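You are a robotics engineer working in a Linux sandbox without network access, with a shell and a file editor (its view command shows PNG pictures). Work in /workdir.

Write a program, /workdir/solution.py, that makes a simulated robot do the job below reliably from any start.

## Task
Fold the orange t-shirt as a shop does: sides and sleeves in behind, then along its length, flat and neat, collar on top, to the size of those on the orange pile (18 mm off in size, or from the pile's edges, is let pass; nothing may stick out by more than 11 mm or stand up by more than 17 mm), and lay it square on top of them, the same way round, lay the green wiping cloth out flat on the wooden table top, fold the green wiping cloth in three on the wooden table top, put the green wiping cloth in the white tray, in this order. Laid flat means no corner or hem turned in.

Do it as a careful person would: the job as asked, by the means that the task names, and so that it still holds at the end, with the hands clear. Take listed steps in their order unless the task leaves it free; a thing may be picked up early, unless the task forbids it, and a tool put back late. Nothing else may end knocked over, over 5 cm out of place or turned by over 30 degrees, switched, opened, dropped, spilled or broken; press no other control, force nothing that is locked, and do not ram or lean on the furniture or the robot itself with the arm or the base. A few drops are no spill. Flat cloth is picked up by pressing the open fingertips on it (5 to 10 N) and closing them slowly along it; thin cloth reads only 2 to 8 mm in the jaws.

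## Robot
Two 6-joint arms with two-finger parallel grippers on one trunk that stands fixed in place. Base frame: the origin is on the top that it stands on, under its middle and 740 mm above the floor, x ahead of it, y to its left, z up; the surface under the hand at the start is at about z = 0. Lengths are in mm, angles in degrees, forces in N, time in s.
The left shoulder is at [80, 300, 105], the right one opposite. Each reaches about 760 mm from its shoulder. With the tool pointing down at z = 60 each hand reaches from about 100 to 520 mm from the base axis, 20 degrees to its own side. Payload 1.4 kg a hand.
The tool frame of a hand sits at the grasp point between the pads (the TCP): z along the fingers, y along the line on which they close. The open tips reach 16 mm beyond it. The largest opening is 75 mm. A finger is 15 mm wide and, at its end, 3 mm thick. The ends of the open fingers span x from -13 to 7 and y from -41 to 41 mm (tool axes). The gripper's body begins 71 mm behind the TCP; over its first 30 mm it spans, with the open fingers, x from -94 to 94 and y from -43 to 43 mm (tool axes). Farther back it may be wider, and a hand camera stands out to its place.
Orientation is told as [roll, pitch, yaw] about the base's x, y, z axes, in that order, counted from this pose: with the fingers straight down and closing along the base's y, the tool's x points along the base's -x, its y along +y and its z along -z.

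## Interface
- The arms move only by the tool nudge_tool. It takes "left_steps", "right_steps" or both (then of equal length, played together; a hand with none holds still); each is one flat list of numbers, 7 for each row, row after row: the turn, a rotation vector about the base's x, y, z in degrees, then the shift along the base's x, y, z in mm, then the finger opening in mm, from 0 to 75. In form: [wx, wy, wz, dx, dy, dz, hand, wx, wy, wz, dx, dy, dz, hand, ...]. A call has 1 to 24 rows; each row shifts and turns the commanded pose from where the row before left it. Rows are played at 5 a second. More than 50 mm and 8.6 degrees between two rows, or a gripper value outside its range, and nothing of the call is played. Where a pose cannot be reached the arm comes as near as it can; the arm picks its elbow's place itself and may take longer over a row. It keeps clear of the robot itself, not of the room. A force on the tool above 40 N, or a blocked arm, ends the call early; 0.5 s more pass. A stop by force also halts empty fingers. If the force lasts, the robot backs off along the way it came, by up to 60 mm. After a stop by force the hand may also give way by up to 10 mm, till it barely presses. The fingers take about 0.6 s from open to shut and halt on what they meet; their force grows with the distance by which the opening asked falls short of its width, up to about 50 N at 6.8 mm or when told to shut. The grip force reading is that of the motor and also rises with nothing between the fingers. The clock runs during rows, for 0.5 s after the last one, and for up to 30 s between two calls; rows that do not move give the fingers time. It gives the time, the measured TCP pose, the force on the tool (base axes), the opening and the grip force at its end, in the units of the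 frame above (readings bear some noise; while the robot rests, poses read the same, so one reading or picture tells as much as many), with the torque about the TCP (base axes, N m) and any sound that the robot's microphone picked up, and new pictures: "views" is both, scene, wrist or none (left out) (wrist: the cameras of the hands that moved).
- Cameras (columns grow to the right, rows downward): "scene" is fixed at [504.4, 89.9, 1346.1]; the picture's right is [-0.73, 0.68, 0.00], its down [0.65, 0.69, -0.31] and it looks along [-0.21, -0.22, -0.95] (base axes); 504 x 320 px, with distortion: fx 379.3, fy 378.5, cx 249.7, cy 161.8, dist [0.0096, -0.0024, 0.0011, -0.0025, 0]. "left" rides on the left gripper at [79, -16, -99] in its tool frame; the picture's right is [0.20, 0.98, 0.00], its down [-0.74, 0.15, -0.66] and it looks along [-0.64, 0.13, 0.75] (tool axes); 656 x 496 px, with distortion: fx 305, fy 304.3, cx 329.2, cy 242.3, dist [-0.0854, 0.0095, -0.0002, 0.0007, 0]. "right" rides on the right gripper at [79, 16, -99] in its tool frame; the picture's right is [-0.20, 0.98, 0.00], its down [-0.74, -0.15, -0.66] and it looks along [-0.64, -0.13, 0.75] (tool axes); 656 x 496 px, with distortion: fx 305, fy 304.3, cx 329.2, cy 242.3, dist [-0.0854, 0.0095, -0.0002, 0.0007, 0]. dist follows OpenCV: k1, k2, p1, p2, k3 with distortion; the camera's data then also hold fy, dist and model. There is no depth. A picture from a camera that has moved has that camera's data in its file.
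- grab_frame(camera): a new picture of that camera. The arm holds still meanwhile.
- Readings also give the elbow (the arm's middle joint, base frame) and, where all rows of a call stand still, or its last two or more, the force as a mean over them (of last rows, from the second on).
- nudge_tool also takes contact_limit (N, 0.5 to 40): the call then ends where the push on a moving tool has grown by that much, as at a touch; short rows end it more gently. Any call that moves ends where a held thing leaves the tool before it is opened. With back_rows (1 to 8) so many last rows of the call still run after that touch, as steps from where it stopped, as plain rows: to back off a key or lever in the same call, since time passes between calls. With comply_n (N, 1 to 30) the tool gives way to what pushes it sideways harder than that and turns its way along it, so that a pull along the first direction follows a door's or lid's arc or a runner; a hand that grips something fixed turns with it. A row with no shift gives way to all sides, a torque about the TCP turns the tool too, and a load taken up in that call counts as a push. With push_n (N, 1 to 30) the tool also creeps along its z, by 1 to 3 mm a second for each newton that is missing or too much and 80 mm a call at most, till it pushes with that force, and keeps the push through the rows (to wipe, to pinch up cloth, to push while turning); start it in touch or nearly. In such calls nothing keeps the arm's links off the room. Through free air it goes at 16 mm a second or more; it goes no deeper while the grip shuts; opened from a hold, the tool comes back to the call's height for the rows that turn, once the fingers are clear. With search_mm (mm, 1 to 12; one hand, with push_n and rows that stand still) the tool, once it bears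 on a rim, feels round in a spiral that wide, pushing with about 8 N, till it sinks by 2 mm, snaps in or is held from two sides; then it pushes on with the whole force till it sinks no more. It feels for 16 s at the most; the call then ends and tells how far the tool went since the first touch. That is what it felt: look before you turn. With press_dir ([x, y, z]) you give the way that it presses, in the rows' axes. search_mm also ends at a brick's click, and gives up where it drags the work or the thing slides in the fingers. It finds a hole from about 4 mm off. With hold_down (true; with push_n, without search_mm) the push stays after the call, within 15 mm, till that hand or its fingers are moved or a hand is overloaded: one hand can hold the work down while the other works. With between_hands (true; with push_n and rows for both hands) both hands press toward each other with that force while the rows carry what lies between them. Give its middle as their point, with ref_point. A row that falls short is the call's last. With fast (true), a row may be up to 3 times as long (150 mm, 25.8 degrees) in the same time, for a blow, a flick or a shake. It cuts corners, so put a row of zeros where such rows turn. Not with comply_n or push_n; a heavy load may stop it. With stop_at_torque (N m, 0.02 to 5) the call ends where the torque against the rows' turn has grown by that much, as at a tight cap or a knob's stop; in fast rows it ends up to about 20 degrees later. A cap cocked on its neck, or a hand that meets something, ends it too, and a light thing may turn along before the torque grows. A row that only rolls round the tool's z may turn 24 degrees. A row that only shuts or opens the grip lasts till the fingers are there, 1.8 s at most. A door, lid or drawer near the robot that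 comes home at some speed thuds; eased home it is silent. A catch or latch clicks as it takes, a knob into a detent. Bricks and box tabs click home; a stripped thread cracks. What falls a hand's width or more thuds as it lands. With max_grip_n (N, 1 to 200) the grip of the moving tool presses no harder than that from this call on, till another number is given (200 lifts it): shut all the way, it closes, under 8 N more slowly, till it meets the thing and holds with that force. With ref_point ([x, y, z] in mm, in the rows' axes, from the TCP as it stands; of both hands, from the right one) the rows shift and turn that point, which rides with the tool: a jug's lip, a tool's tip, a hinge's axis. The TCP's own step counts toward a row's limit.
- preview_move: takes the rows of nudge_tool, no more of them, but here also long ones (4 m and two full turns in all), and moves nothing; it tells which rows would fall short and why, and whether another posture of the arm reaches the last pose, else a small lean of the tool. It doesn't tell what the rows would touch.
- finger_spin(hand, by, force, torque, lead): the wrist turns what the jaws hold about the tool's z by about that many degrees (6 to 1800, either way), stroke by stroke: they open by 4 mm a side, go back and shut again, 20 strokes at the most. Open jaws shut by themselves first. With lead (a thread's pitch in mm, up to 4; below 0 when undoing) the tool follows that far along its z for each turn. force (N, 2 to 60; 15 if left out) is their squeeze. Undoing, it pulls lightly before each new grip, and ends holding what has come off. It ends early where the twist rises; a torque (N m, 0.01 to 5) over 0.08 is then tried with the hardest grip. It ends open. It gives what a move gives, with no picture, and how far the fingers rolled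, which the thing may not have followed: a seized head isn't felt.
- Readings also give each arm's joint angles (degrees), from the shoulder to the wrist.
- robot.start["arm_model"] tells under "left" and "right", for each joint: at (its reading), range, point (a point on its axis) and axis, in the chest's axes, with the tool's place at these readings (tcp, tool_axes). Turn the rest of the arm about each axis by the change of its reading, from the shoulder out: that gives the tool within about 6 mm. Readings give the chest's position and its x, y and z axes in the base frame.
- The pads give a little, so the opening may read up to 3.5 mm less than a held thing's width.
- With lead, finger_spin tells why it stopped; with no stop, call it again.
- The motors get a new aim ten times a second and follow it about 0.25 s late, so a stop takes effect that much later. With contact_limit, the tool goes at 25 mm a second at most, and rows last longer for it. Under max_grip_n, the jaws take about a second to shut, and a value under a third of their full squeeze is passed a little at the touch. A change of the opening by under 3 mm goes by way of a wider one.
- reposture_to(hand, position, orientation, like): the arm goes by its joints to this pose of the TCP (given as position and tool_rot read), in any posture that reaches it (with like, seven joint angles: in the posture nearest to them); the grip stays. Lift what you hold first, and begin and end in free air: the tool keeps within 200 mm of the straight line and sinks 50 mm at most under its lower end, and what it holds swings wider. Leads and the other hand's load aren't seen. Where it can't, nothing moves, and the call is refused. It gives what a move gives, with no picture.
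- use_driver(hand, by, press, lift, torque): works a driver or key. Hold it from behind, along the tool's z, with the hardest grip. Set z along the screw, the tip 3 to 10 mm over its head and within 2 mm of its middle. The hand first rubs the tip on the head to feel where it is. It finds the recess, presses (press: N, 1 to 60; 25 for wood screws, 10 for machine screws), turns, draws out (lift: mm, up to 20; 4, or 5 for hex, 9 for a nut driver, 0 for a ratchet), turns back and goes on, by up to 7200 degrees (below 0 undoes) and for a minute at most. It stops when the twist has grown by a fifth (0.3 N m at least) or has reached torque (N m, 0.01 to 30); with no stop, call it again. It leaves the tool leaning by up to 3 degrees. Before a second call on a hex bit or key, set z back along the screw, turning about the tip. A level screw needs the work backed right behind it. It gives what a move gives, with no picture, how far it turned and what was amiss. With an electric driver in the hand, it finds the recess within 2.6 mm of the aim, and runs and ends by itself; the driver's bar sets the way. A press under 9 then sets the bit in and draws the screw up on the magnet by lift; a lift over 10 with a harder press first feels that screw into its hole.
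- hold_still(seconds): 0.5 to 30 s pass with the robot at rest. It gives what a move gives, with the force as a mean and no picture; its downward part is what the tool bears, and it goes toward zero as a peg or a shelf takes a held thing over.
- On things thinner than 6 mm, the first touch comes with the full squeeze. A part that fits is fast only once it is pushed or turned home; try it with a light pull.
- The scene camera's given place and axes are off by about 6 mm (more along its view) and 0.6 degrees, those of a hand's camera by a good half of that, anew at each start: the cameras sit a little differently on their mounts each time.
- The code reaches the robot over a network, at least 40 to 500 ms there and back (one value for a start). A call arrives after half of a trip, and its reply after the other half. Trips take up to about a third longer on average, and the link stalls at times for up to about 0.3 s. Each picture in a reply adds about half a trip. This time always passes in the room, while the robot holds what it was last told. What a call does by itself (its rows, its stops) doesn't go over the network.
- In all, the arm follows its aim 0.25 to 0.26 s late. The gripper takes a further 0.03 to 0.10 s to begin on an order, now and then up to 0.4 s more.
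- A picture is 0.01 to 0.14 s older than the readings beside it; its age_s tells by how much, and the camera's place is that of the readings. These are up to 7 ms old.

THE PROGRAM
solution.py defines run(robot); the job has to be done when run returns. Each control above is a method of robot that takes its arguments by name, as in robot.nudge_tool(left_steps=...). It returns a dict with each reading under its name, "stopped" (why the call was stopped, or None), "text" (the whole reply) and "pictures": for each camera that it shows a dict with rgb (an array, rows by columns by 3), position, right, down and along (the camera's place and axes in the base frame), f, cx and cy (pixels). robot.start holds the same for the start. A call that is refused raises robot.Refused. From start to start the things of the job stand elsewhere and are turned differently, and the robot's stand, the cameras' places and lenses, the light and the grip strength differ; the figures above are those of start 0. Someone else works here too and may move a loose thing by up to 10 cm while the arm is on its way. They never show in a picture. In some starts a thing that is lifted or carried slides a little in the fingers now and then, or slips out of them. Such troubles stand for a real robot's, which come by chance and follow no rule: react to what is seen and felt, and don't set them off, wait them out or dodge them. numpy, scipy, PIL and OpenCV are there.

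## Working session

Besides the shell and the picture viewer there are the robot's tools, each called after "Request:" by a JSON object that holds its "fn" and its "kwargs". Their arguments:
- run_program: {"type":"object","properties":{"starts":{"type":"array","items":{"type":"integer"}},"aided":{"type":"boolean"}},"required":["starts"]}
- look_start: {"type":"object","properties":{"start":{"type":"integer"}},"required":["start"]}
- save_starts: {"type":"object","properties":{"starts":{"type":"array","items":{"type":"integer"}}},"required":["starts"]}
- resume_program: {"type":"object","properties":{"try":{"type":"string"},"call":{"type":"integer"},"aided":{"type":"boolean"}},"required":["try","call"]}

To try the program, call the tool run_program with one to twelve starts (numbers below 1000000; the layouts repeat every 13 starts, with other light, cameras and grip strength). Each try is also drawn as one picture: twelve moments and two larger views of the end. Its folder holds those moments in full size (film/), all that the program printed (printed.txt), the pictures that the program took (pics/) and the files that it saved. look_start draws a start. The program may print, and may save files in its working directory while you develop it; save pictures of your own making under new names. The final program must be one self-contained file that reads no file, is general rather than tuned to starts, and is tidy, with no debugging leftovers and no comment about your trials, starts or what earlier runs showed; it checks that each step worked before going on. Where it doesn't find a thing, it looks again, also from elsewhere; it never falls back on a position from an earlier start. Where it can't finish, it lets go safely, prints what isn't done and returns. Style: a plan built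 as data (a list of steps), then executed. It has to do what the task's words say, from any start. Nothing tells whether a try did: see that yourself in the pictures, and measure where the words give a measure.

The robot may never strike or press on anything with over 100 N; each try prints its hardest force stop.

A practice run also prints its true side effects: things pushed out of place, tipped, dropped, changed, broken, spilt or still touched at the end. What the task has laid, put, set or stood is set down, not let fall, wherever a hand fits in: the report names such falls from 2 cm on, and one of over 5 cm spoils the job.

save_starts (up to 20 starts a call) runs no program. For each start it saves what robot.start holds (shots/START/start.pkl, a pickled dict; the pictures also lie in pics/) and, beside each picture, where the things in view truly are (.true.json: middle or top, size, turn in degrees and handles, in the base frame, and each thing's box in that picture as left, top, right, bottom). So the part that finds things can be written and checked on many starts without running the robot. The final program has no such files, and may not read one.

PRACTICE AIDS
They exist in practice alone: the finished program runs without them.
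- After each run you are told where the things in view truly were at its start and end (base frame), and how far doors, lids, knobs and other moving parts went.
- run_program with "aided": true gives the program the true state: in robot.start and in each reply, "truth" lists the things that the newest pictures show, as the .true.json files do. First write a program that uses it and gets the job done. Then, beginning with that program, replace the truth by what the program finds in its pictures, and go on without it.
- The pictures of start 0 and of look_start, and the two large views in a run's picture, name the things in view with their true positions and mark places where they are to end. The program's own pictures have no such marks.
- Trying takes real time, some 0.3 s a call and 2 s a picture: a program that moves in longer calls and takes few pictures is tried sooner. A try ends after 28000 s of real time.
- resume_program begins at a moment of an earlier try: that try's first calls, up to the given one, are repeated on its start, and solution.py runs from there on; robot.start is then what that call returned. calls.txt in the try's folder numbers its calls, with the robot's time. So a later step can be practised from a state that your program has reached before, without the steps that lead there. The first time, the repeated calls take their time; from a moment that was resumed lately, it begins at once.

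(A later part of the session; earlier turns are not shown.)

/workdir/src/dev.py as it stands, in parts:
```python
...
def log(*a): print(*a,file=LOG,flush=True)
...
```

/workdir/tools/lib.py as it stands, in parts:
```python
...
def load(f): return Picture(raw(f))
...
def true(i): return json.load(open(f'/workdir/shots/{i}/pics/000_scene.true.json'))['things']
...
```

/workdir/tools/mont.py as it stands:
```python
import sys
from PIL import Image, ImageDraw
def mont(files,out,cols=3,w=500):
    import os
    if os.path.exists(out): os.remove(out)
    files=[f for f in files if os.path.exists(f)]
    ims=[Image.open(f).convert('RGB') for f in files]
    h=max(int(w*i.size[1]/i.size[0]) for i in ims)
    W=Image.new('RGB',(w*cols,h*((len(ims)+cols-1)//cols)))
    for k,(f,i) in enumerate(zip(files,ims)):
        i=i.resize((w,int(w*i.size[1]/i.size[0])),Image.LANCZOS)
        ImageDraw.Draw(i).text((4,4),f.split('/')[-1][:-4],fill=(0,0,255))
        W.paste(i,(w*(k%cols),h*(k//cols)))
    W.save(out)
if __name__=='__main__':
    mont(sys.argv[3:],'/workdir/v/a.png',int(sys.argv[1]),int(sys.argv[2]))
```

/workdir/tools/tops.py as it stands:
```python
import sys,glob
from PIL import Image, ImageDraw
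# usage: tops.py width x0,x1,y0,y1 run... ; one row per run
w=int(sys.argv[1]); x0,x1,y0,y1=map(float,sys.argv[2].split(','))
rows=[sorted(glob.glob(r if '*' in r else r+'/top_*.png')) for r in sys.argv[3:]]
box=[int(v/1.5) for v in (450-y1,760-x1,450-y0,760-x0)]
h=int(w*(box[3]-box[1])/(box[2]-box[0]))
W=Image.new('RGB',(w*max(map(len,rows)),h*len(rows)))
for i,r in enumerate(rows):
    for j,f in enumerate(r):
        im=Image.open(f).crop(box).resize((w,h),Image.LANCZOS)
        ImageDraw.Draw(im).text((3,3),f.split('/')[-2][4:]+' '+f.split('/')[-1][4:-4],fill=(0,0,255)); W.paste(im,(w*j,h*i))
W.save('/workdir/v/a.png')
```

View /workdir/runs/016_start5/film.png

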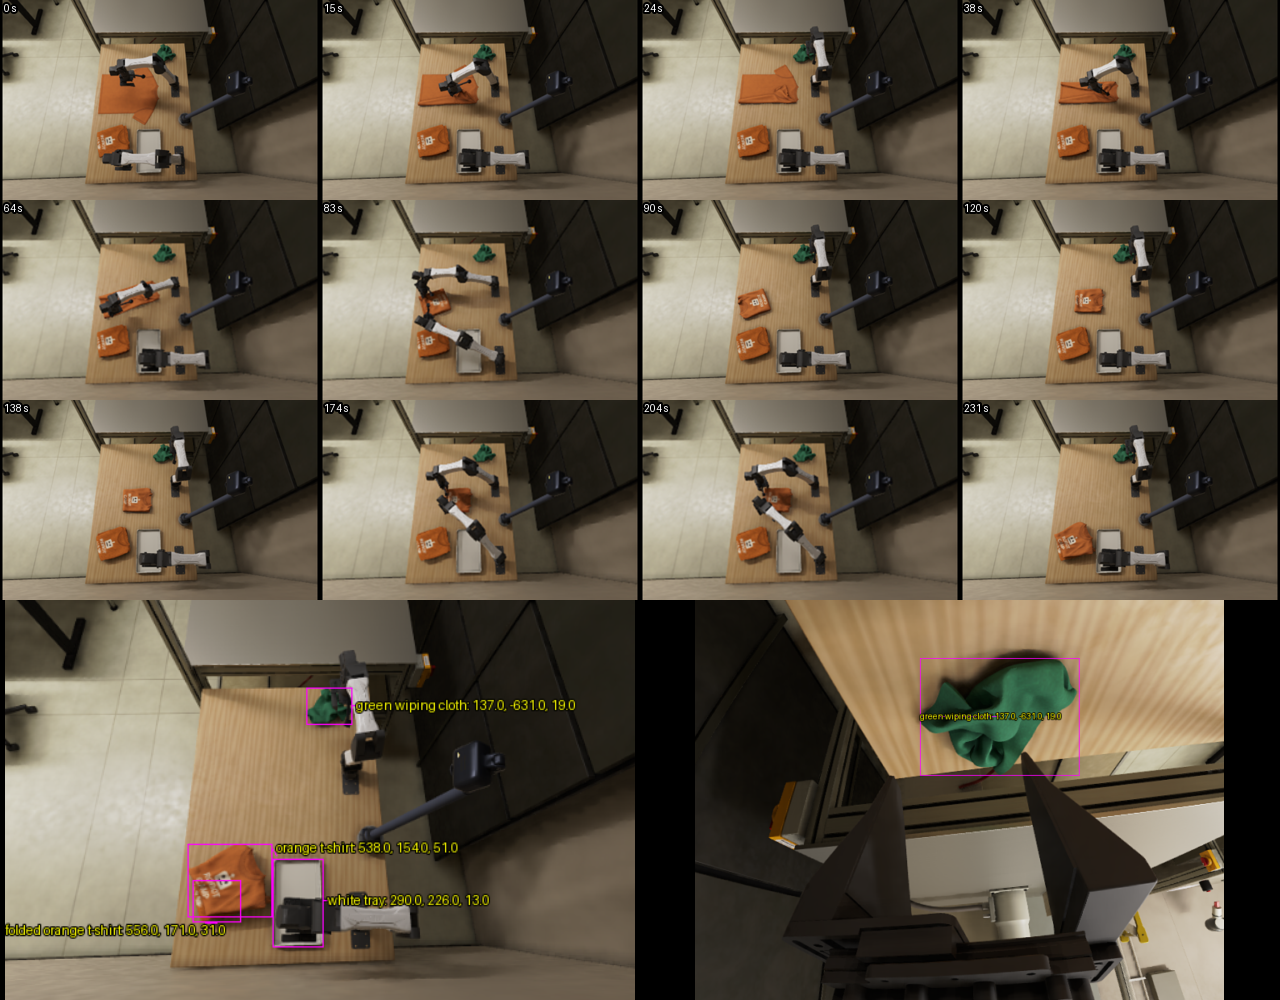

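```bash
cd /workdir; cat runs/016_start5/printed.txt | tail -30; python3 -c "
import json
for t in json.load(open('shots/0/pics/000_scene.true.json'))['things']: print(t)
"; python3 tools/tops.py 230 0,760,-760,450 runs/016_start0 runs/016_start4 runs/016_start6 >/dev/null; python3 -c "
from PIL import Image; print(Image.open('v/a.png').size)"
```

```text
{'name': 'orange t-shirt', 'centre': [423.0, -229.0, 2.0], 'corners': [[301.0, 48.0, 3.0], [291.0, -501.0, 3.0], [679.0, -416.0, 3.0], [686.0, -51.0, 2.0]], 'top_z': 7.0, 'own_corners': [[686.0, -51.0, 2.0], [679.0, -416.0, 3.0], [291.0, -501.0, 3.0], [301.0, 48.0, 3.0]], 'lies_open': 1.0, 'neck': [199.0, -225.0, 2.0], 'box': [123, 123, 289, 287]}
{'name': 'green wiping cloth', 'centre': [230.0, -614.0, 20.0], 'corners': [[108.0, -598.0, 4.0], [243.0, -724.0, 3.0], [349.0, -575.0, 15.0], [232.0, -532.0, 22.0]], 'top_z': 58.0, 'own_corners': [[243.0, -724.0, 3.0], [199.0, -675.0, 1.0], [108.0, -598.0, 4.0], [307.0, -653.0, 1.0]], 'lies_open': 0.28, 'box': [162, 71, 211, 118]}
{'name': 'wooden table top', 'top': [340.0, -159.0, 0.0], 'size': [1192.0, 790.0], 'yaw': 90.0}
{'name': 'wiper tray', 'top': [265.0, 266.0, 4.0], 'size': [304.0, 174.0], 'yaw': 76.0}
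{'name': 'white tray', 'centre': [265.0, 266.0, 13.0], 'size': [310.0, 180.0, 25.0], 'yaw': 76.0, 'tilt': 0, 'foot_top_z': [0.0, 25.0], 'box': [296, 219, 390, 318]}
{'name': 'folded orange t-shirt', 'centre': [554.0, 129.0, 31.0], 'size': [215.0, 244.0, 21.0], 'yaw': 83.0, 'tilt': 0, 'foot_top_z': [21.0, 41.0], 'box': [209, 257, 294, 325]}
{'name': 'folded orange t-shirt', 'centre': [557.0, 143.0, 10.0], 'size': [215.0, 244.0, 21.0], 'yaw': 80.0, 'tilt': 0, 'foot_top_z': [-2.0, 22.0], 'box': [214, 308, 293, 325]}
(5520, 432)
```

```bash
cd /workdir; cat src/e8.py; ls runs | cut -c1-3 | uniq -c; ls runs/012_start0 | tr '\n' ' '
```

```text
def shift_strip(rig,P,how):
    F,L,W=box_frame(P,0); by=np.array([205+L/2,-140])-F.origin; s='right'
    u=-12+(W/2)*by[0]/by[1]; e=F.place(u,W/2)
    if how=='press':
        xy=to_arm(s,F.place(u,W/2-22)); n=5
        ps=[rig.pose(s,xy+by*k/n,zc(rig,s,xy)+2,None,0) for k in range(n+1)]
        rig.travel({s:ps[0].shifted(45*UP)}); rig.move({s:[ps[0]]+[rig.pressing(s,q,3.5) for q in ps]+[ps[-1].shifted(45*UP)]},speed=120)
    else:
        s='left' if how=='scoop' else s
        B,D=clasp(rig,P,{s:(e,F.heading+90,F.heading)},*((40,40,10) if how=='scoop' else (0,30,22)),tag='shift')
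        b=B[s]; rig.move({s:[b.shifted(5*UP),tilted(rig,s,b.tip[:2]+by,b.tip[2]+6,F.heading,0,40*(how=='scoop'))]},speed=120); show(rig,'shifted',[s]); let_go(rig,[s])
def length_fold(rig,P,tilt,opening,bite,H,u0=34,spin=70,inward=35):
    F,L,W=box_frame(P,0); F=Frame(F.place(-L/2,0),F.heading); log('strip',F.origin,F.heading,L,W,profile(P,F))
    O=F.local(P.outline); SG={'left':1,'right':-1}; edge=lambda u,sg:(O[np.abs(O[:,0]-u)<8,1]*sg).max()
    hold=bite*.3 if tilt else bite*.5; end=L-4-u0
    land={s:F.place(end,sg*(edge(L-25,sg)-hold)) for s,sg in SG.items()}
    rig.travel({s:tilted(rig,s,to_arm(s,land[s]),50,F.heading+sg*spin,50,inward,F.heading) for s,sg in SG.items()}); show(rig,'preview')
    E={s:land[s]-sight(rig,s,P,'pre') for s in SG}
    B,D=clasp(rig,P,{s:(F.place(u0,sg*edge(u0+4,sg)),F.heading+90*sg,F.heading) for s,sg in SG.items()},tilt,opening,bite,tag='len')
    A={s:F.place(u0,sg*(edge(u0+4,sg)-hold))-D[s] for s,sg in SG.items()}
    def at(s,t):
        e=(1-math.cos(math.pi*t))/2; z=B[s].tip[2]+10+18*t+(H-20)*math.sin(math.pi*t)**.7
        return tilted(rig,s,A[s]+(E[s]-A[s])*e,z,F.heading+SG[s]*spin*min(1,2*t),0,tilt+(inward-tilt)*min(1,4*t),F.heading)
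    rig.move({s:[B[s].shifted(8*UP)]+[at(s,k/14) for k in range(1,9)] for s in SG},speed=200); show(rig,'mid'); snap(rig,'mid')
    for s in SG: wrist(rig,s,'mid')
    rig.move({s:[at(s,k/14) for k in range(9,14)]+[at(s,.9999)] for s in SG},speed=170); show(rig,'land')
    for s in SG: wrist(rig,s,'land')
    let_go(rig,SIDES)
def tow(rig,P,bite):
    F,L,W=box_frame(P,0); s='right'; O=F.local(P.outline); e=F.place(np.median(O[(np.abs(O[:,1])<40)&(O[:,0]<0),0]),0)
    B,D=clasp(rig,P,{s:(e,F.heading+180,F.heading-88)},0,bite+8,bite,tag='tow'); b=B[s]; R=185-bite/2
    nose=b.tip[:2]-bite/2*along(F.heading); pivot=nose+R*along(F.heading); goal=np.array([400,-250.]); a0=F.heading+180; a1=heading_of(goal-pivot)%360
    pts=[(pivot,a) for a in np.linspace(a0,a1,3)]+[(pivot+(goal-pivot)*t,a1) for t in np.linspace(0,1,6)[1:]]+[(goal,a) for a in np.linspace(a1,360,14)[1:]]
    rig.move({s:[tilted(rig,s,c+R*along(a),b.tip[2]+10,a-180-88,0) for c,a in pts]},speed=180); show(rig,'towed',[s]); wrist(rig,s,'towed')
    let_go(rig,[s])
def transfer(rig,P,tilt,opening,bite,u0=38,inward=30):
    F,L,W=box_frame(P,0); F=Frame(F.place(-L/2,0),F.heading); O=F.local(P.outline); SG={'left':1,'right':-1}; edge=lambda u,sg:(O[np.abs(O[:,0]-u)<8,1]*sg).max()
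    T=max((t for t in rig.reply['truth'] if t['name'].startswith('folded')),key=lambda t:t['centre'][2]); G=Frame(T['centre'][:2],T['yaw']-90); log('pile',T)
    hold=bite*.3 if tilt else bite*.5
    B,D=clasp(rig,P,{s:(F.place(u0,sg*edge(u0+4,sg)),F.heading+90*sg,F.heading) for s,sg in SG.items()},tilt,opening,bite,tag='lift')
    V={s:sg*(edge(u0+4,sg)-hold) for s,sg in SG.items()}; hang=L-u0
    def go(pts,**kw):
        rig.move({s:[tilted(rig,s,H.place(u,V[s])-(D[s] if H is F else 0),z,H.heading,0,w,H.heading) for H,u,z,w in pts] for s in SG},**kw); show(rig,'go')
    go([(F,u0,18,tilt),(F,u0+15,90,inward),(F,u0+70,170,inward),(F,u0+130,hang+15,inward),(F,u0+130,hang+85,inward)],speed=170); snap(rig,'hang')
    for s in SG: wrist(rig,s,'hang')
    top=41; far=L/2+5
    while rig.arms['right'].solve(*(lambda p:(p.tip,p.tool))(tilted(rig,'right',G.place(far,V['right']),top+hang+30,G.heading,0,inward,G.heading)))[1]<5: far-=10
    log('far',far); M=Frame((F.place(u0+130,0)+G.place(far-60,0))/2,(F.heading+G.heading)/2); near=-L/2+u0
    go([(M,0,hang+85,inward),(G,far,top+hang+35,inward)],speed=220); snap(rig,'over')
    go([(G,far-8,top+hang-5,inward),(G,far-22,top+hang-35,inward)]+[(G,near+(far-22-near)*(1-t)**(1 if far>L/2-20 else .7),top+16+(hang-51)*(1-t)**1.6,inward) for t in (.2,.4,.6,.8,1)],speed=150)
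    for s in SG: wrist(rig,s,'laid')
    let_go(rig,SIDES); rig.travel({s:rig.pose(s,G.place(-150,SG[s]*150),130,None,70) for s in SG})
    for s in SG: wrist(rig,s,'done')
def shirt(rig,side,how,lf,bite,tr):
    P=survey(rig,'start'); F,mis=shirt_frame(P)
    for sg in (1,-1):
        side_fold(rig,P,F,sg,**side); P=survey(rig,'fold',(3,9)[sg<0]); log(profile(P,F))
    shift_strip(rig,P,how); P=survey(rig,'slid',9); log('MARK',rig.robot.n)
    length_fold(rig,P,*lf); P=survey(rig,'half',13); F,L,W=box_frame(P,0); log('pack',F.origin,F.heading,L,W)
    tow(rig,P,bite); P=survey(rig,'towed',13); F,L,W=box_frame(P,0); log('pack',F.origin,F.heading,L,W)
    transfer(rig,P,*tr); survey(rig,'end',50)
def run(robot):
    rig=begin(robot); n=which(robot)
    V={1:(dict(),'press',(0,28,20,45),22,(25,50,14)),2:(dict(ropen=14),'pinch',(0,28,20,70),28,(0,38,30)),4:(dict(ropen=30),'scoop',(25,42,12,45),22,(40,55,12)),
       5:(dict(roll=58),'press',(25,42,12,70),28,(25,50,20)),6:(dict(roll=30),'pinch',(35,42,10,110),22,(15,45,20)),9:(dict(bite=22),'scoop',(15,36,14,70),28,(25,50,14)),
       10:(dict(rz=9),'press',(25,42,16,110),16,(35,55,18)),11:(dict(rz=20,ropen=24),'pinch',(0,28,20,150),35,(0,45,37))}
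    shirt(rig,*V[n])
      1 003
      2 004
      6 006
      8 007
     12 008
      8 009
      1 010
      1 011
      8 012
     12 013
     12 014
      1 015
     12 016ls: cannot access 'runs/012_start0': No such file or directory
```

```bash
cd /workdir; python3 tools/mont.py 4 400 runs/016_start5/w_079* runs/016_start5/w_14* runs/016_start5/w_15* runs/016_start5/top_147* ; tail -32 runs/016_start5/log.txt | cut -c1-260
```

```text
117 above    t=168.8 |l [495.6 -83.   62.5] err[ 1.3 -4.9 12.9] rot[-0.9 -1.1  0.4] F[ 1.3 -2.2  1.6] w62.0 
reg left [495.6 -83.   62.5] pred [17.2  6.3] [19.4  3.9 -7.6  1.4  0.7  2.5] 0.29
edge left [527.6 -91.6] [518.2 -91.6] head -50 lean None normal 0
120 press    t=171.3 |l [482.2 -74.6   9.3] err[ 14.8 -12.9  28.7] rot[-3.4 -3.7  0.2] F[ 1.  -0.4  7.3] w62.1 
122 shut     t=174.2 |l [461.2 -90.9   7.3] err[ 20.7 -13.3  33. ] rot[-4.2 -4.5  0.1] F[ 1.6 -1.4  7.2] w0.0 
124 held     t=175.7 |l [461.2 -94.   17.9] err[2.4 1.6 2.6] rot[ 0.  -0.2  0.3] F[ 0.   0.7 -0.3] w0.0 
MISS ['left']
125 free     t=178.0 |l [475.7 -99.5  77.6] err[ 2.9 -3.9  7.4] rot[-0.9 -0.9  0.4] F[-2.4  2.  -1.2] w21.9 
SETBACK the fingers shut on nothing
127 free     t=190.5 |r [ 475.  -302.3   78. ] err[0.1 3.7 3. ] rot[ 0.6 -0.5 -0.2] F[-3.7  0.9 -1.4] w22.1 
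STEP stack {'mode': 'fold', 'bite': 30, 'back': 24, 'spins': (-50, -62), 'tilts': (0, 0), 'ways': (90, -130)} call 127
TRUTH 129 192.4 {'centre': [390.0, -184.0, 12.0], 'top_z': 37.0, 'own_corners': [[279.0, -262.0, 6.0], [298.0, -80.0, 6.0], [383.0, -209.0, 5.0], [341.0, -133.0, 13.0]], 'lies_open': 0.27, 'neck': [274.0, -173.0, 9.0]}
packet [ 393.7 -177.6] -4.8 240 209
131 survey   t=197.8 |l [632.3 269.6 122. ] err[-2.3 -4.8  2.5] rot[-0.   0.2  0.3] F[-0.5 -0.2 -0.7] w70.0 |r [673.3 133.5 120.8] err[ 0.6 -3.6 -2.7] rot[0.  0.  0.1] F[-2.8 -1.6 -0.3] w70.1 
block [559.4 163.7  18.2] [{'name': 'folded orange t-shirt', 'centre': [556.0, 171.0, 31.0], 'size': [215.0, 244.0, 21.0], 'yaw': 109.0, 'tilt': 0, 'foot_top_z': [21.0, 41.0]}]
reg left [632.3 269.6 122. ] pred [18.6 -0.4] [26.7  3.  -9.7  1.8  0.4  0.6] 0.34
reg right [673.3 133.5 120.8] pred [18.7 -8.6] [17.6 -8.3 -8.3  0.3  0.9 -0.6] 0.55
135 above    t=202.2 |l [493.2 -97.7  52.4] err[ 1.9 -0.5  2.5] rot[-0.2 -0.1  0.8] F[ 2.8 -2.7  1.6] w50.0 |r [ 480.2 -260.4   49.9] err[-1.1  2.3  2.6] rot[ 0.1 -0.2  0.6] F[-5.   0.6 -0.8] w43.1 
reg left [493.2 -97.7  52.4] pred [17.1  6.6] [19.5  0.7 -7.4  1.3  0.4  2.1] 0.32
edge left [ 518.  -107.1] [ 522.5 -107.5] head -55 lean None normal -5
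reg right [ 480.2 -260.4   49.9] pred [14.1  5.5] [13.3  8.1 -4.9 -0.  -0.1 -0.2] 0.35
edge right [ 505.4 -268. ] [ 507.2 -268.1] head -67 lean None normal -5
139 press    t=205.0 |l [493.1 -94.5  14.9] err[ 15.4 -21.1  36.8] rot[-5.1 -4.8 -0. ] F[-0.5  1.6  7.5] w50.0 |r [ 482.9 -266.1    7.2] err[ 6.8  5.1 15.4] rot[ 0.9 -2.1  0.1] F[0.  1.8 4.5] w43.1 
142 shut     t=208.1 |l [ 481.  -102.6   11.8] err[ 27.1 -19.6  40.7] rot[-5.5 -6.5  0.4] F[ 2.1 -3.   7.2] w0.8 |r [ 472.7 -270.5    7.4] err[17.6  9.8 18.3] rot[ 1.5 -3.9 -0.1] F[3.2 1.3 6.7] w6.5 
145 held     t=210.2 |l [ 476.6 -103.3   19.8] err[3.5 2.4 4.2] rot[-0.2 -0.6  0.2] F[-2.2  0.5  0. ] w0.8 |r [ 466.7 -269.7   15.3] err[2.7 4.  2.6] rot[ 0.6 -0.5 -0.2] F[1.8 0.6 1.1] w6.4 
jaws {'left': array([92.5, 83.1]), 'right': array([ 90.7, -83.1])} hang 212
146 carry    t=213.3 |l [347.5 -94.  287.8] err[ 0.8  1.  -9.7] rot[ 1.   1.1 -0.1] F[-0.3  1.7 -3.1] w0.8 |r [ 334.4 -261.   291.1] err[-3.1  2.  -6.5] rot[0.1 1.9 0.3] F[ 0.1 -0.7 -1.5] w6.3 
150 carry    t=217.1 |l [366.4 187.5 295.2] err[ 6.  -4.1 -1.1] rot[-0.   0.2 -0.1] F[-1.6 -0.9 -2.1] w0.8 |r [425.4  42.2 293.2] err[ 5.7 -2.3 -5.5] rot[-0.9  0.5 -0.6] F[-1.  -0.8 -1.2] w6.3 
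151 carry    t=221.1 |l [591.2 265.7  75.2] err[-3.4 -2.8  5.5] rot[-0.3 -0.   0.3] F[ 2.8 -1.4  0.5] w0.8 |r [648.6 123.6  84.7] err[-5.2  2.3  2.2] rot[-0.3  1.1  0.3] F[-4.8 -2.5 -1.2] w6.2 
152 carry    t=222.2 |l [594.7 268.9  73. ] err[-3.3 -2.4  3.3] rot[-0.2 -0.1  0.2] F[-5.5 -0.5 -1.5] w0.8 |r [656.2 121.1  80.4] err[-2.9  2.1 -2. ] rot[-0.2  0.9  0.2] F[0.2 0.1 0.1] w6.2 
156 free     t=225.8 |l [587.  305.4 126.9] err[ 0.3 -0.1  2.1] rot[ 0.  -0.1  0.5] F[-3.9  0.1 -2. ] w22.1 |r [649.2  88.2 139.6] err[3.5 2.6 2.1] rot[ 0.4 -0.5 -0.1] F[2.1 1.5 0.4] w22.2 
TRUTH 161 231.1 {'centre': [538.0, 154.0, 51.0], 'top_z': 75.0, 'own_corners': [[457.0, 81.0, 44.0], [392.0, 220.0, 24.0], [445.0, 150.0, 47.0], [476.0, 153.0, 51.0]], 'lies_open': 0.3, 'neck': [445.0, 91.0, 42.0]}
```

View /workdir/v/a.png

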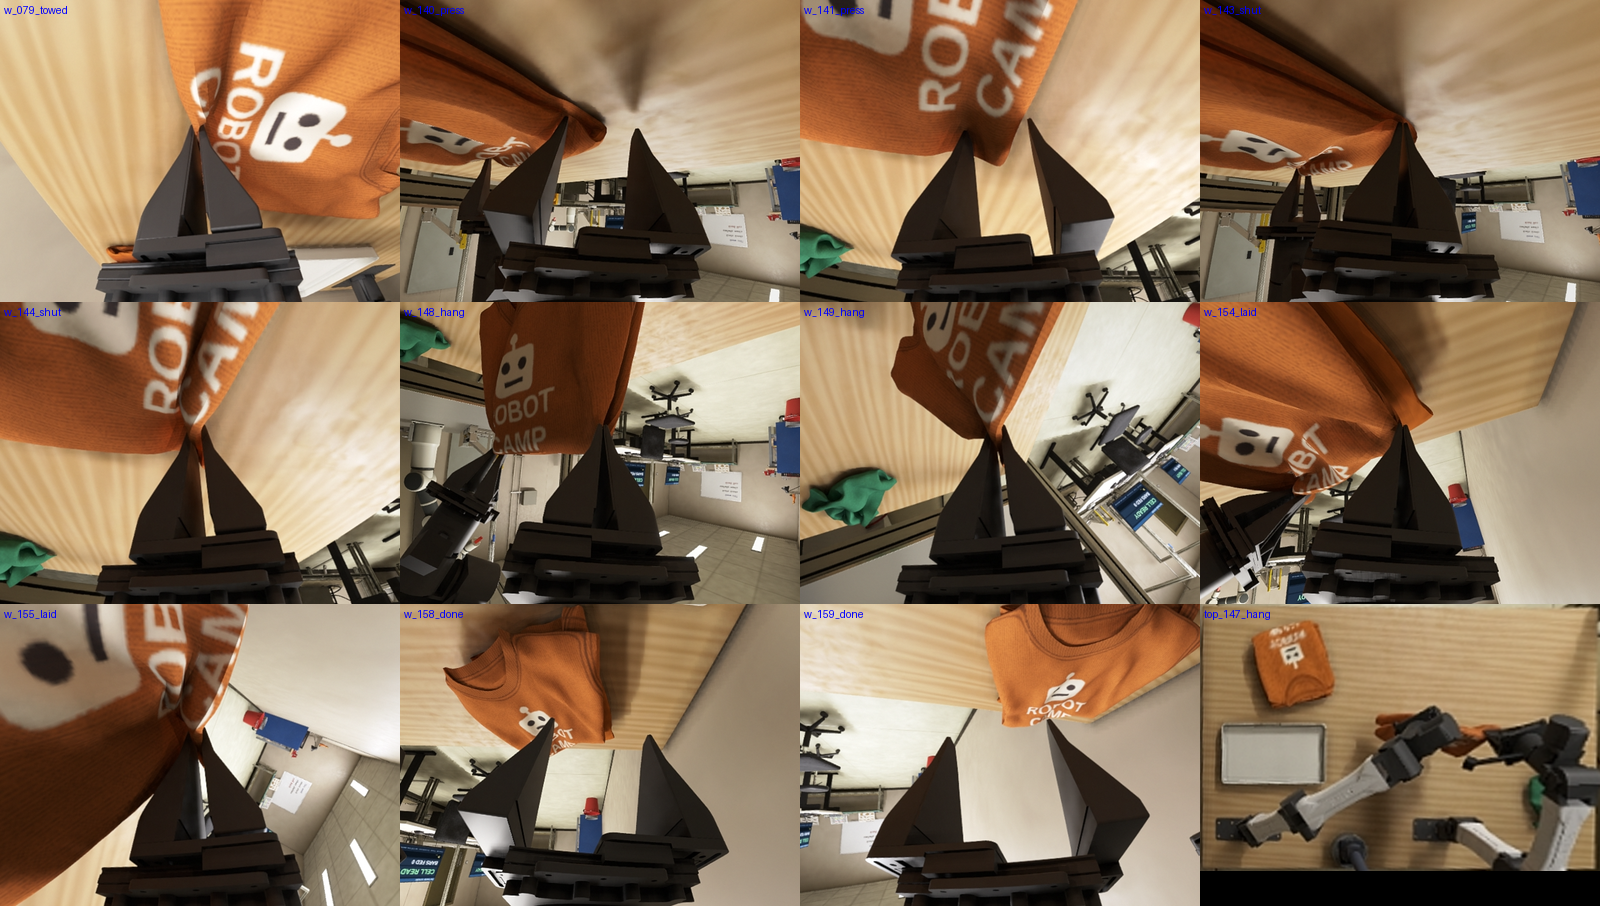

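```bash
cd /workdir; ls runs | grep 012; for s in 1 2 5 11; do echo == $s; ls runs/012_start$s | tr '\n' ' '; grep -A12 "pile {" runs/012_start$s/log.txt | cut -c1-240; done
```

```text
012_start1
012_start10
012_start11
012_start2
012_start4
012_start5
012_start6
012_start9
== 1
calls.txt film.png log.pkl log.txt printed.txt solution.py top_002_start.png top_010_Llook.png top_012_Llook.png top_019_fold.png top_027_Rlook.png top_029_Rlook.png top_036_fold.png top_040_slid.png top_054_mid.png top_062_half.png top_074_towed.png top_085_hang.png top_089_over.png top_098_end.png w_004_Labove.png w_006_Lpress.png w_008_Lshut.png w_014_Lopen.png w_017_Lafter.png w_021_Rabove.png w_023_Rpress.png w_025_Rshut.png w_031_Ropen.png w_034_Rafter.png w_042_pre.png w_043_pre.png w_045_lenabove.png w_046_lenabove.png w_048_lenpress.png w_049_lenpress.png w_051_lenshut.png w_052_lenshut.png w_055_mid.png w_056_mid.png w_058_land.png w_059_land.png w_064_towabove.png w_066_towpress.png w_068_towshut.png w_071_towed.png w_076_liftabove.png w_077_liftabove.png w_079_liftpress.png w_080_liftpress.png w_082_liftshut.png w_083_liftshut.png w_086_hang.png w_087_hang.png w_091_laid.png w_092_laid.png w_095_done.png w_096_done.png pile {'name': 'folded orange t-shirt', 'centre': [523.0, 164.0, 31.0], 'size': [215.0, 244.0, 21.0], 'yaw': 100.0, 'tilt': 0, 'foot_top_z': [21.0, 41.0]}
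 75 above    t=95.0 |l [ 434.  -106.    54.2] err[ 2.1  5.5 -5.2] rot[1.2 0.3 0.1] F[-3.9  3.4 -1.3] w50.2 |r [ 497.5 -278.5   58.2] err[-1.9  3.9  0.4] rot[ 0.2 -0.4  0.1] F[-3.6  1.6 -2.1] w50.0 
reg left [ 434. -106.] pred [ 21.4 -11.5] 7 [ 10.2  -3.4 -11.    2.    4.1   3.6] 0.58
reg right [ 497.5 -278.5] pred [ 2.8 -7.2] 6 [11.7 -5.7  0.  -2.5 -1.9  3.1] 0.58
 78 press    t=97.0 |l [ 432.2 -107.4   19.8] err[ 7.4 -8.1 25.1] rot[-3.  -1.9 -0.2] F[2.7 0.4 7.3] w50.3 |r [ 498.5 -281.7   14.2] err[ 2.7  5.7 11.8] rot[ 1.2 -1.7 -0.1] F[0.  0.6 5.4] w50.1 
 81 shut     t=100.1 |l [ 429.6 -100.5    9.9] err[ 7.2 -5.3 30.7] rot[-2.9 -1.9  0.4] F[1.3 0.9 8.4] w0.0 |r [ 498.1 -285.3    4.8] err[ 3.4  3.9 16.4] rot[ 0.7 -2.1 -0.1] F[-1.4 -0.3  3.9] w2.3 
 84 go       t=104.3 |l [553.5 -65.9 336.9] err[  0.5  -1.4 -14.7] rot[1.5 1.8 0.3] F[ 3.4 -1.9  0.6] w0.0 |r [ 627.9 -254.7  329.4] err[  1.1   1.  -22.2] rot[-0.   2.8  0.3] F[-0.5  0.1 -2.2] w1.5 
tight right [695.   94.4 337.6] 10 -36 205 [22. 67. 14. -4. 53. 27.]
tight right [685.1  92.7 337.6] 10 -27 205 [22. 66. 14. -4. 53. 28.]
tight right [675.3  91.  337.6] 10 -18 205 [23. 66. 14. -4. 53. 28.]
tight right [665.4  89.2 337.6] 10 -10 204 [23. 66. 14. -3. 53. 29.]
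tight right [655.6  87.5 337.6] 10 -1 204 [23. 65. 14. -3. 53. 29.]
far 107.30008536248931
== 2
calls.txt film.png log.pkl log.txt printed.txt solution.py top_002_start.png top_010_Llook.png top_012_Llook.png top_019_fold.png top_027_Rlook.png top_029_Rlook.png top_036_fold.png top_046_slid.png top_060_mid.png top_069_half.png top_081_towed.png top_092_hang.png top_096_over.png top_105_end.png w_004_Labove.png w_006_Lpress.png w_008_Lshut.png w_014_Lopen.png w_017_Lafter.png w_021_Rabove.png w_023_Rpress.png w_025_Rshut.png w_031_Ropen.png w_034_Rafter.png w_038_shiftabove.png w_040_shiftpress.png w_042_shiftshut.png w_048_pre.png w_049_pre.png w_051_lenabove.png w_052_lenabove.png w_054_lenpress.png w_055_lenpress.png w_057_lenshut.png w_058_lenshut.png w_061_mid.png w_062_mid.png w_064_land.png w_065_land.png w_071_towabove.png w_073_towpress.png w_075_towshut.png w_078_towed.png w_083_liftabove.png w_084_liftabove.png w_086_liftpress.png w_087_liftpress.png w_089_liftshut.png w_090_liftshut.png w_093_hang.png w_094_hang.png w_098_laid.png w_099_laid.png w_102_done.png w_103_done.png pile {'name': 'folded orange t-shirt', 'centre': [573.0, 213.0, 31.0], 'size': [215.0, 244.0, 21.0], 'yaw': 93.0, 'tilt': 0, 'foot_top_z': [21.0, 41.0]}
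 82 above    t=94.5 |l [280.7 -89.8  45.9] err[-3.5 -1.4 -1.2] rot[-0.8 -0.7 -0.3] F[-0.7  0.6  0.2] w38.2 |r [ 429.4 -297.3   58. ] err[-2.5  6.3 11.6] rot[-0.8 -0.6  0.5] F[-1.2  0.4 -0.9] w37.8 
reg left [280.7 -89.8] pred [11.5 12. ] 6 [-5.1 26.4 -2.7  1.8  3.9  2.2] 0.95
reg right [ 429.4 -297.3] pred [-9.6  5.9] 6 [-7.8  0.9  2.3  2.2 -4.3 -1.6] 0.85
 85 press    t=96.6 |l [ 294.8 -103.1    8. ] err[-5.6 -6.7 16.2] rot[-2.2 -0.6 -0.1] F[-1.   1.2  3.3] w38.2 |r [ 432.8 -294.6   10.9] err[ 4.2  3.3 15.4] rot[-1.1 -1.9  0.7] F[ 0.5 -0.4  1.6] w37.8 
 88 shut     t=99.0 |l [ 299.4 -109.2    4.8] err[-10.4   2.3  16.9] rot[-0.8  0.7 -0.2] F[-3.5  4.   4.4] w3.1 |r [ 423.9 -280.4    3.8] err[ 5.   0.9 10.3] rot[-1.5 -1.4  0.7] F[ 2.7 -0.2  1.6] w0.0 
 91 go       t=102.8 |l [415.9 -42.2 290.9] err[ -0.3  -0.4 -17.9] rot[2.1 1.3 0.9] F[ 1.2 -1.2 -0.7] w3.0 |r [ 545.9 -228.1  308.7] err[ 4.7  3.4 -0. ] rot[-1.4  0.1 -1.1] F[2.1 0.  2.2] w0.0 
tight right [714.  119.5 294.7] 3 -43 156 [ 24.  74.  14. -15.  56.  36.]
tight right [704.  118.9 294.7] 3 -35 156 [ 24.  73.  14. -15.  56.  37.]
tight right [694.  118.4 294.7] 3 -26 156 [ 24.  73.  14. -15.  56.  37.]
tight right [684.  117.9 294.7] 3 -18 155 [ 24.  73.  14. -15.  56.  38.]
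tight right [674.  117.4 294.7] 3 -10 155 [ 25.  73.  14. -15.  55.  38.]
tight right [664.  116.8 294.7] 3 -1 155 [ 25.  73.  14. -15.  56.  39.]
== 5
calls.txt film.png log.pkl log.txt printed.txt solution.py top_002_start.png top_010_Llook.png top_012_Llook.png top_019_fold.png top_027_Rlook.png top_029_Rlook.png top_036_fold.png top_040_slid.png top_054_mid.png top_062_half.png top_074_towed.png top_085_hang.png top_089_over.png top_098_end.png w_004_Labove.png w_006_Lpress.png w_008_Lshut.png w_014_Lopen.png w_017_Lafter.png w_021_Rabove.png w_023_Rpress.png w_025_Rshut.png w_031_Ropen.png w_034_Rafter.png w_042_pre.png w_043_pre.png w_045_lenabove.png w_046_lenabove.png w_048_lenpress.png w_049_lenpress.png w_051_lenshut.png w_052_lenshut.png w_055_mid.png w_056_mid.png w_058_land.png w_059_land.png w_064_towabove.png w_066_towpress.png w_068_towshut.png w_071_towed.png w_076_liftabove.png w_077_liftabove.png w_079_liftpress.png w_080_liftpress.png w_082_liftshut.png w_083_liftshut.png w_086_hang.png w_087_hang.png w_091_laid.png w_092_laid.png w_095_done.png w_096_done.png pile {'name': 'folded orange t-shirt', 'centre': [548.0, 160.0, 31.0], 'size': [215.0, 244.0, 21.0], 'yaw': 108.0, 'tilt': 0, 'foot_top_z': [21.0, 41.0]}
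 75 above    t=101.0 |l [409.9 176.3 192.3] err[0. 0. 0.] rot[0. 0. 0.] F[-2.1  2.1 -2.1] w50.0 |r [ 185.7 -552.6  202.2] err[0. 0. 0.] rot[0. 0. 0.] F[-0.2  0.4 -0.3] w49.9  right hand out of reach, approached as far as the arm can: row 3 
reg left [409.9 176.3] pred [18.8  1.3] 9 [ 31.1 -12.4   0.4  -3.5  -3.5  -1.9] 0.45
reg right [ 185.7 -552.6] pred [14.1 17.3] 7 None 0.0
 78 press    t=104.5 |l [470.1 -91.4  97.4] err[0. 0. 0.] rot[0. 0. 0.] F[ 0.2 -0.1 -0.9] w50.0 |r [ 493.3 -431.3   97.6] err[0. 0. 0.] rot[0. 0. 0.] F[-3.4  0.7 -1.2] w49.9  left hand out of reach, approached as far as the arm can: row 9 (
 81 shut     t=108.6 |l [ 457.2 -150.2   15.2] err[0. 0. 0.] rot[0. 0. 0.] F[-3.3  7.6  8. ] w50.2 |r [ 546.3 -372.5   17.4] err[0. 0. 0.] rot[0. 0. 0.] F[-11.5  -0.3   6.9] w49.3  right hand out of reach, approached as far as the arm can: 
tight right [ 737.7 -250.1  272.8] 61 -12 231 [  3.  56.  14.  47.  73. -62.]
tight right [ 737.7 -250.1  342.8] 61 -55 301 [  3.  50.  14.  53.  73. -62.]
 84 go       t=113.2 |l [ 546.7 -186.4  169.2] err[0. 0. 0.] rot[0. 0. 0.] F[ 2.5 -3.2  0.8] w4.2 |r [ 705.  -258.6  187.3] err[0. 0. 0.] rot[0. 0. 0.] F[0.3 0.1 0.7] w0.0  right hand out of reach, approached as far as the arm can: row 15 (
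tight right [739.8  64.5 328.8] 18 -63 210 [19. 66. 14.  4. 52. 13.]
tight right [730.3  61.4 328.8] 18 -54 210 [19. 65. 14.  4. 51. 13.]
tight right [720.8  58.3 328.8] 18 -45 210 [19. 65. 14.  5. 51. 13.]
tight right [711.3  55.2 328.8] 18 -37 209 [19. 64. 14.  5. 51. 13.]
== 11
calls.txt film.png log.pkl log.txt printed.txt solution.py top_002_start.png top_010_Llook.png top_012_Llook.png top_019_fold.png top_027_Rlook.png top_029_Rlook.png top_036_fold.png top_046_slid.png top_060_mid.png top_068_half.png top_080_towed.png top_091_hang.png top_095_over.png top_104_end.png w_004_Labove.png w_006_Lpress.png w_008_Lshut.png w_014_Lopen.png w_017_Lafter.png w_021_Rabove.png w_023_Rpress.png w_025_Rshut.png w_031_Ropen.png w_034_Rafter.png w_038_shiftabove.png w_040_shiftpress.png w_042_shiftshut.png w_048_pre.png w_049_pre.png w_051_lenabove.png w_052_lenabove.png w_054_lenpress.png w_055_lenpress.png w_057_lenshut.png w_058_lenshut.png w_061_mid.png w_062_mid.png w_064_land.png w_065_land.png w_070_towabove.png w_072_towpress.png w_074_towshut.png w_077_towed.png w_082_liftabove.png w_083_liftabove.png w_085_liftpress.png w_086_liftpress.png w_088_liftshut.png w_089_liftshut.png w_092_hang.png w_093_hang.png w_097_laid.png w_098_laid.png w_101_done.png w_102_done.png pile {'name': 'folded orange t-shirt', 'centre': [535.0, 156.0, 31.0], 'size': [215.0, 244.0, 21.0], 'yaw': 97.0, 'tilt': 0, 'foot_top_z': [21.0, 41.0]}
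 81 above    t=115.8 |l [ 385.4 -140.9   62.6] err[-5.1 -0.3 13.8] rot[-0.1  0.4 -0.7] F[-1.6  2.3  0.1] w45.4 |r [ 340.4 -343.8   43.1] err[-28.9  -2.   -2.6] rot[ 6.  -0.   0.3] F[-2.2  1.1 -1.2] w44.9 
reg left [ 385.4 -140.9] pred [ 5.8 -9.6] 6 [17.1 -9.7 -4.9  2.8  1.3  0. ] 0.75
reg right [ 340.4 -343.8] pred [  3.4 -10. ] 6 [  8.3 -13.5   4.1  -0.4   6.8  -1. ] 0.88
 84 press    t=118.5 |l [ 376.4 -133.6    5.1] err[ 6.1 -1.8 18.1] rot[-1.  -1.  -0.1] F[-1.5  3.7  0.5] w45.4 |r [ 338.6 -339.3    1.2] err[-23.   -2.4   4.2] rot[ 5.6 -0.9  0.6] F[-1.1  0.3  4.7] w44.9 
 87 shut     t=121.8 |l [ 373.7 -142.3    3.5] err[ 7.8  9.9 21.5] rot[ 0.5 -1.   0.1] F[-0.1  5.   1.9] w0.4 |r [ 339.8 -330.5   -0.6] err[-24.4 -15.6   4.1] rot[ 2.5 -0.   0.4] F[-2.3 -2.3  4.3] w1.1 
 90 go       t=126.6 |l [ 494.3 -156.5  211.7] err[0. 0. 0.] rot[0. 0. 0.] F[-1.1 -0.3 -0.4] w0.0 |r [ 451.2 -353.8  203.9] err[0. 0. 0.] rot[0. 0. 0.] F[ 0.9 -1.4  0.5] w1.1 stopped in row 14 (left hand): the held thing left the tool; the 
far 127.84839555787855
 94 go       t=131.6 |l [646.1 268.1 277.7] err[-3.7 -1.5 -6. ] rot[0.3 1.8 0.6] F[-2.8 -0.4 -2.3] w0.0 |r [672.2  74.4 284.6] err[-1.3 -3.   0.9] rot[-0.5  0.7 -0.2] F[-3.7 -1.2 -2. ] w1.1 
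 96 go       t=136.0 |l [437.8 245.7  49.4] err[-1.   2.  -7.6] rot[ 0.1  1.2 -0. ] F[ 2.8  1.3 -0.7] w0.0 |r [464.4  51.3  58. ] err[ 2.  -0.2  1. ] rot[ 1.  -0.9  0.4] F[3.3 1.  0.6] w1.0 
 99 free     t=139.2 |l [433.5 257.   96.6] err[0. 0. 0.] rot[0. 0. 0.] F[ 0.8  0.3 -1.4] w24.3 |r [465.8  42.3 105.4] err[0. 0. 0.] rot[0. 0. 0.] F[-3.  -1.2 -0.2] w24.7  right hand out of reach, approached as far as the arm can: row 6 (ro
TRUTH end 144.6 {'centre': [635.0, -6.0, 27.0], 'top_z': 77.0, 'own_corners': [[636.0, -172.0, 6.0], [513.0, -84.0, 7.0], [622.0, 7.0, 10.0], [655.0, 32.0, 45.0]], 'lies_open': 0.3, 'neck': [579.0, 92.0, 43.0]}
```

```bash
cd /workdir; python3 - <<'E'
import pickle,numpy as np
for s in (1,2,3,5,7,10):
    L=pickle.load(open(f'runs/016_start{s}/log.pkl','rb')); last=None
    print('==',s)
    for e in L:
        P=[t for t in e.get('truth',[]) if t['name'].startswith('folded') and t['centre'][2]>25]
        if P:
            k=(P[0]['centre'][:2],P[0]['yaw'])
            if k!=last: print(e['n'],round(e['clock']),k); last=k
E
grep STEP runs/016_start5/log.txt | cut -c1-150
```

```text
== 1
1 2 ([523.0, 164.0], 100.0)
66 78 ([521.0, 169.0], 102.0)
== 2
1 2 ([573.0, 213.0], 93.0)
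== 3
1 2 ([515.0, 91.0], 91.0)
61 75 ([524.0, 86.0], 94.0)
62 76 ([528.0, 84.0], 95.0)
66 79 ([530.0, 97.0], 103.0)
== 5
1 2 ([556.0, 151.0], 104.0)
66 87 ([556.0, 171.0], 109.0)
== 7
1 2 ([574.0, 187.0], 94.0)
== 10
1 2 ([552.0, 226.0], 97.0)
STEP fold_side {'sign': 1, 'drop': 15, 'roll': 0} call 0
STEP fold_side {'sign': -1, 'drop': 22, 'roll': 0, 'stroke': (13, 50, 0)} call 19
STEP swing_strip {} call 42
STEP fold_length {} call 48
STEP turn_round {'final': 376} call 66
STEP pat {} call 80
STEP draw_near {'goal': (385, 0)} call 84
STEP stack {'mode': 'fold', 'bite': 30, 'back': 24, 'spins': (-50, -62), 'tilts': (0, 0), 'ways': (90, -130)} call 88
STEP stack {'mode': 'fold', 'bite': 30, 'back': 24, 'spins': (-50, -62), 'tilts': (0, 0), 'ways': (90, -130)} call 127
```

```bash
cd /workdir; cat > tools/seq.py <<'E'
import sys,glob
from PIL import Image, ImageDraw
# usage: seq.py width cols x0,x1,y0,y1 pattern... ; all files in a grid
w=int(sys.argv[1]); cols=int(sys.argv[2]); x0,x1,y0,y1=map(float,sys.argv[3].split(','))
box=[int(v/1.5) for v in (450-y1,760-x1,450-y0,760-x0)]
h=int(w*(box[3]-box[1])/(box[2]-box[0]))
cells=[]
for r in sys.argv[4:]:
    fs=sorted(glob.glob(r)); cells+=fs+[None]*(-len(fs)%cols)
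W=Image.new('RGB',(w*cols,h*(len(cells)//cols)))
for k,f in enumerate(cells):
    if f:
        im=Image.open(f).crop(box).resize((w,h),Image.LANCZOS)
        ImageDraw.Draw(im).text((3,3),f.split('/')[-2][9:]+' '+f.split('/')[-1][4:-4],fill=(0,0,255)); W.paste(im,(w*(k%cols),h*(k//cols)))
W.save('/workdir/v/a.png'); print(W.size)
E
python3 tools/seq.py 200 8 50,700,-720,130 'runs/016_start0/top_*_s.png' 'runs/016_start4/top_*_s.png' 'runs/016_start6/top_*_s.png' 'runs/016_start8/top_*_s.png' 'runs/016_start9/top_*_s.png' 'runs/016_start11/top_*_s.png'
```

```text
(1600, 1976)
```

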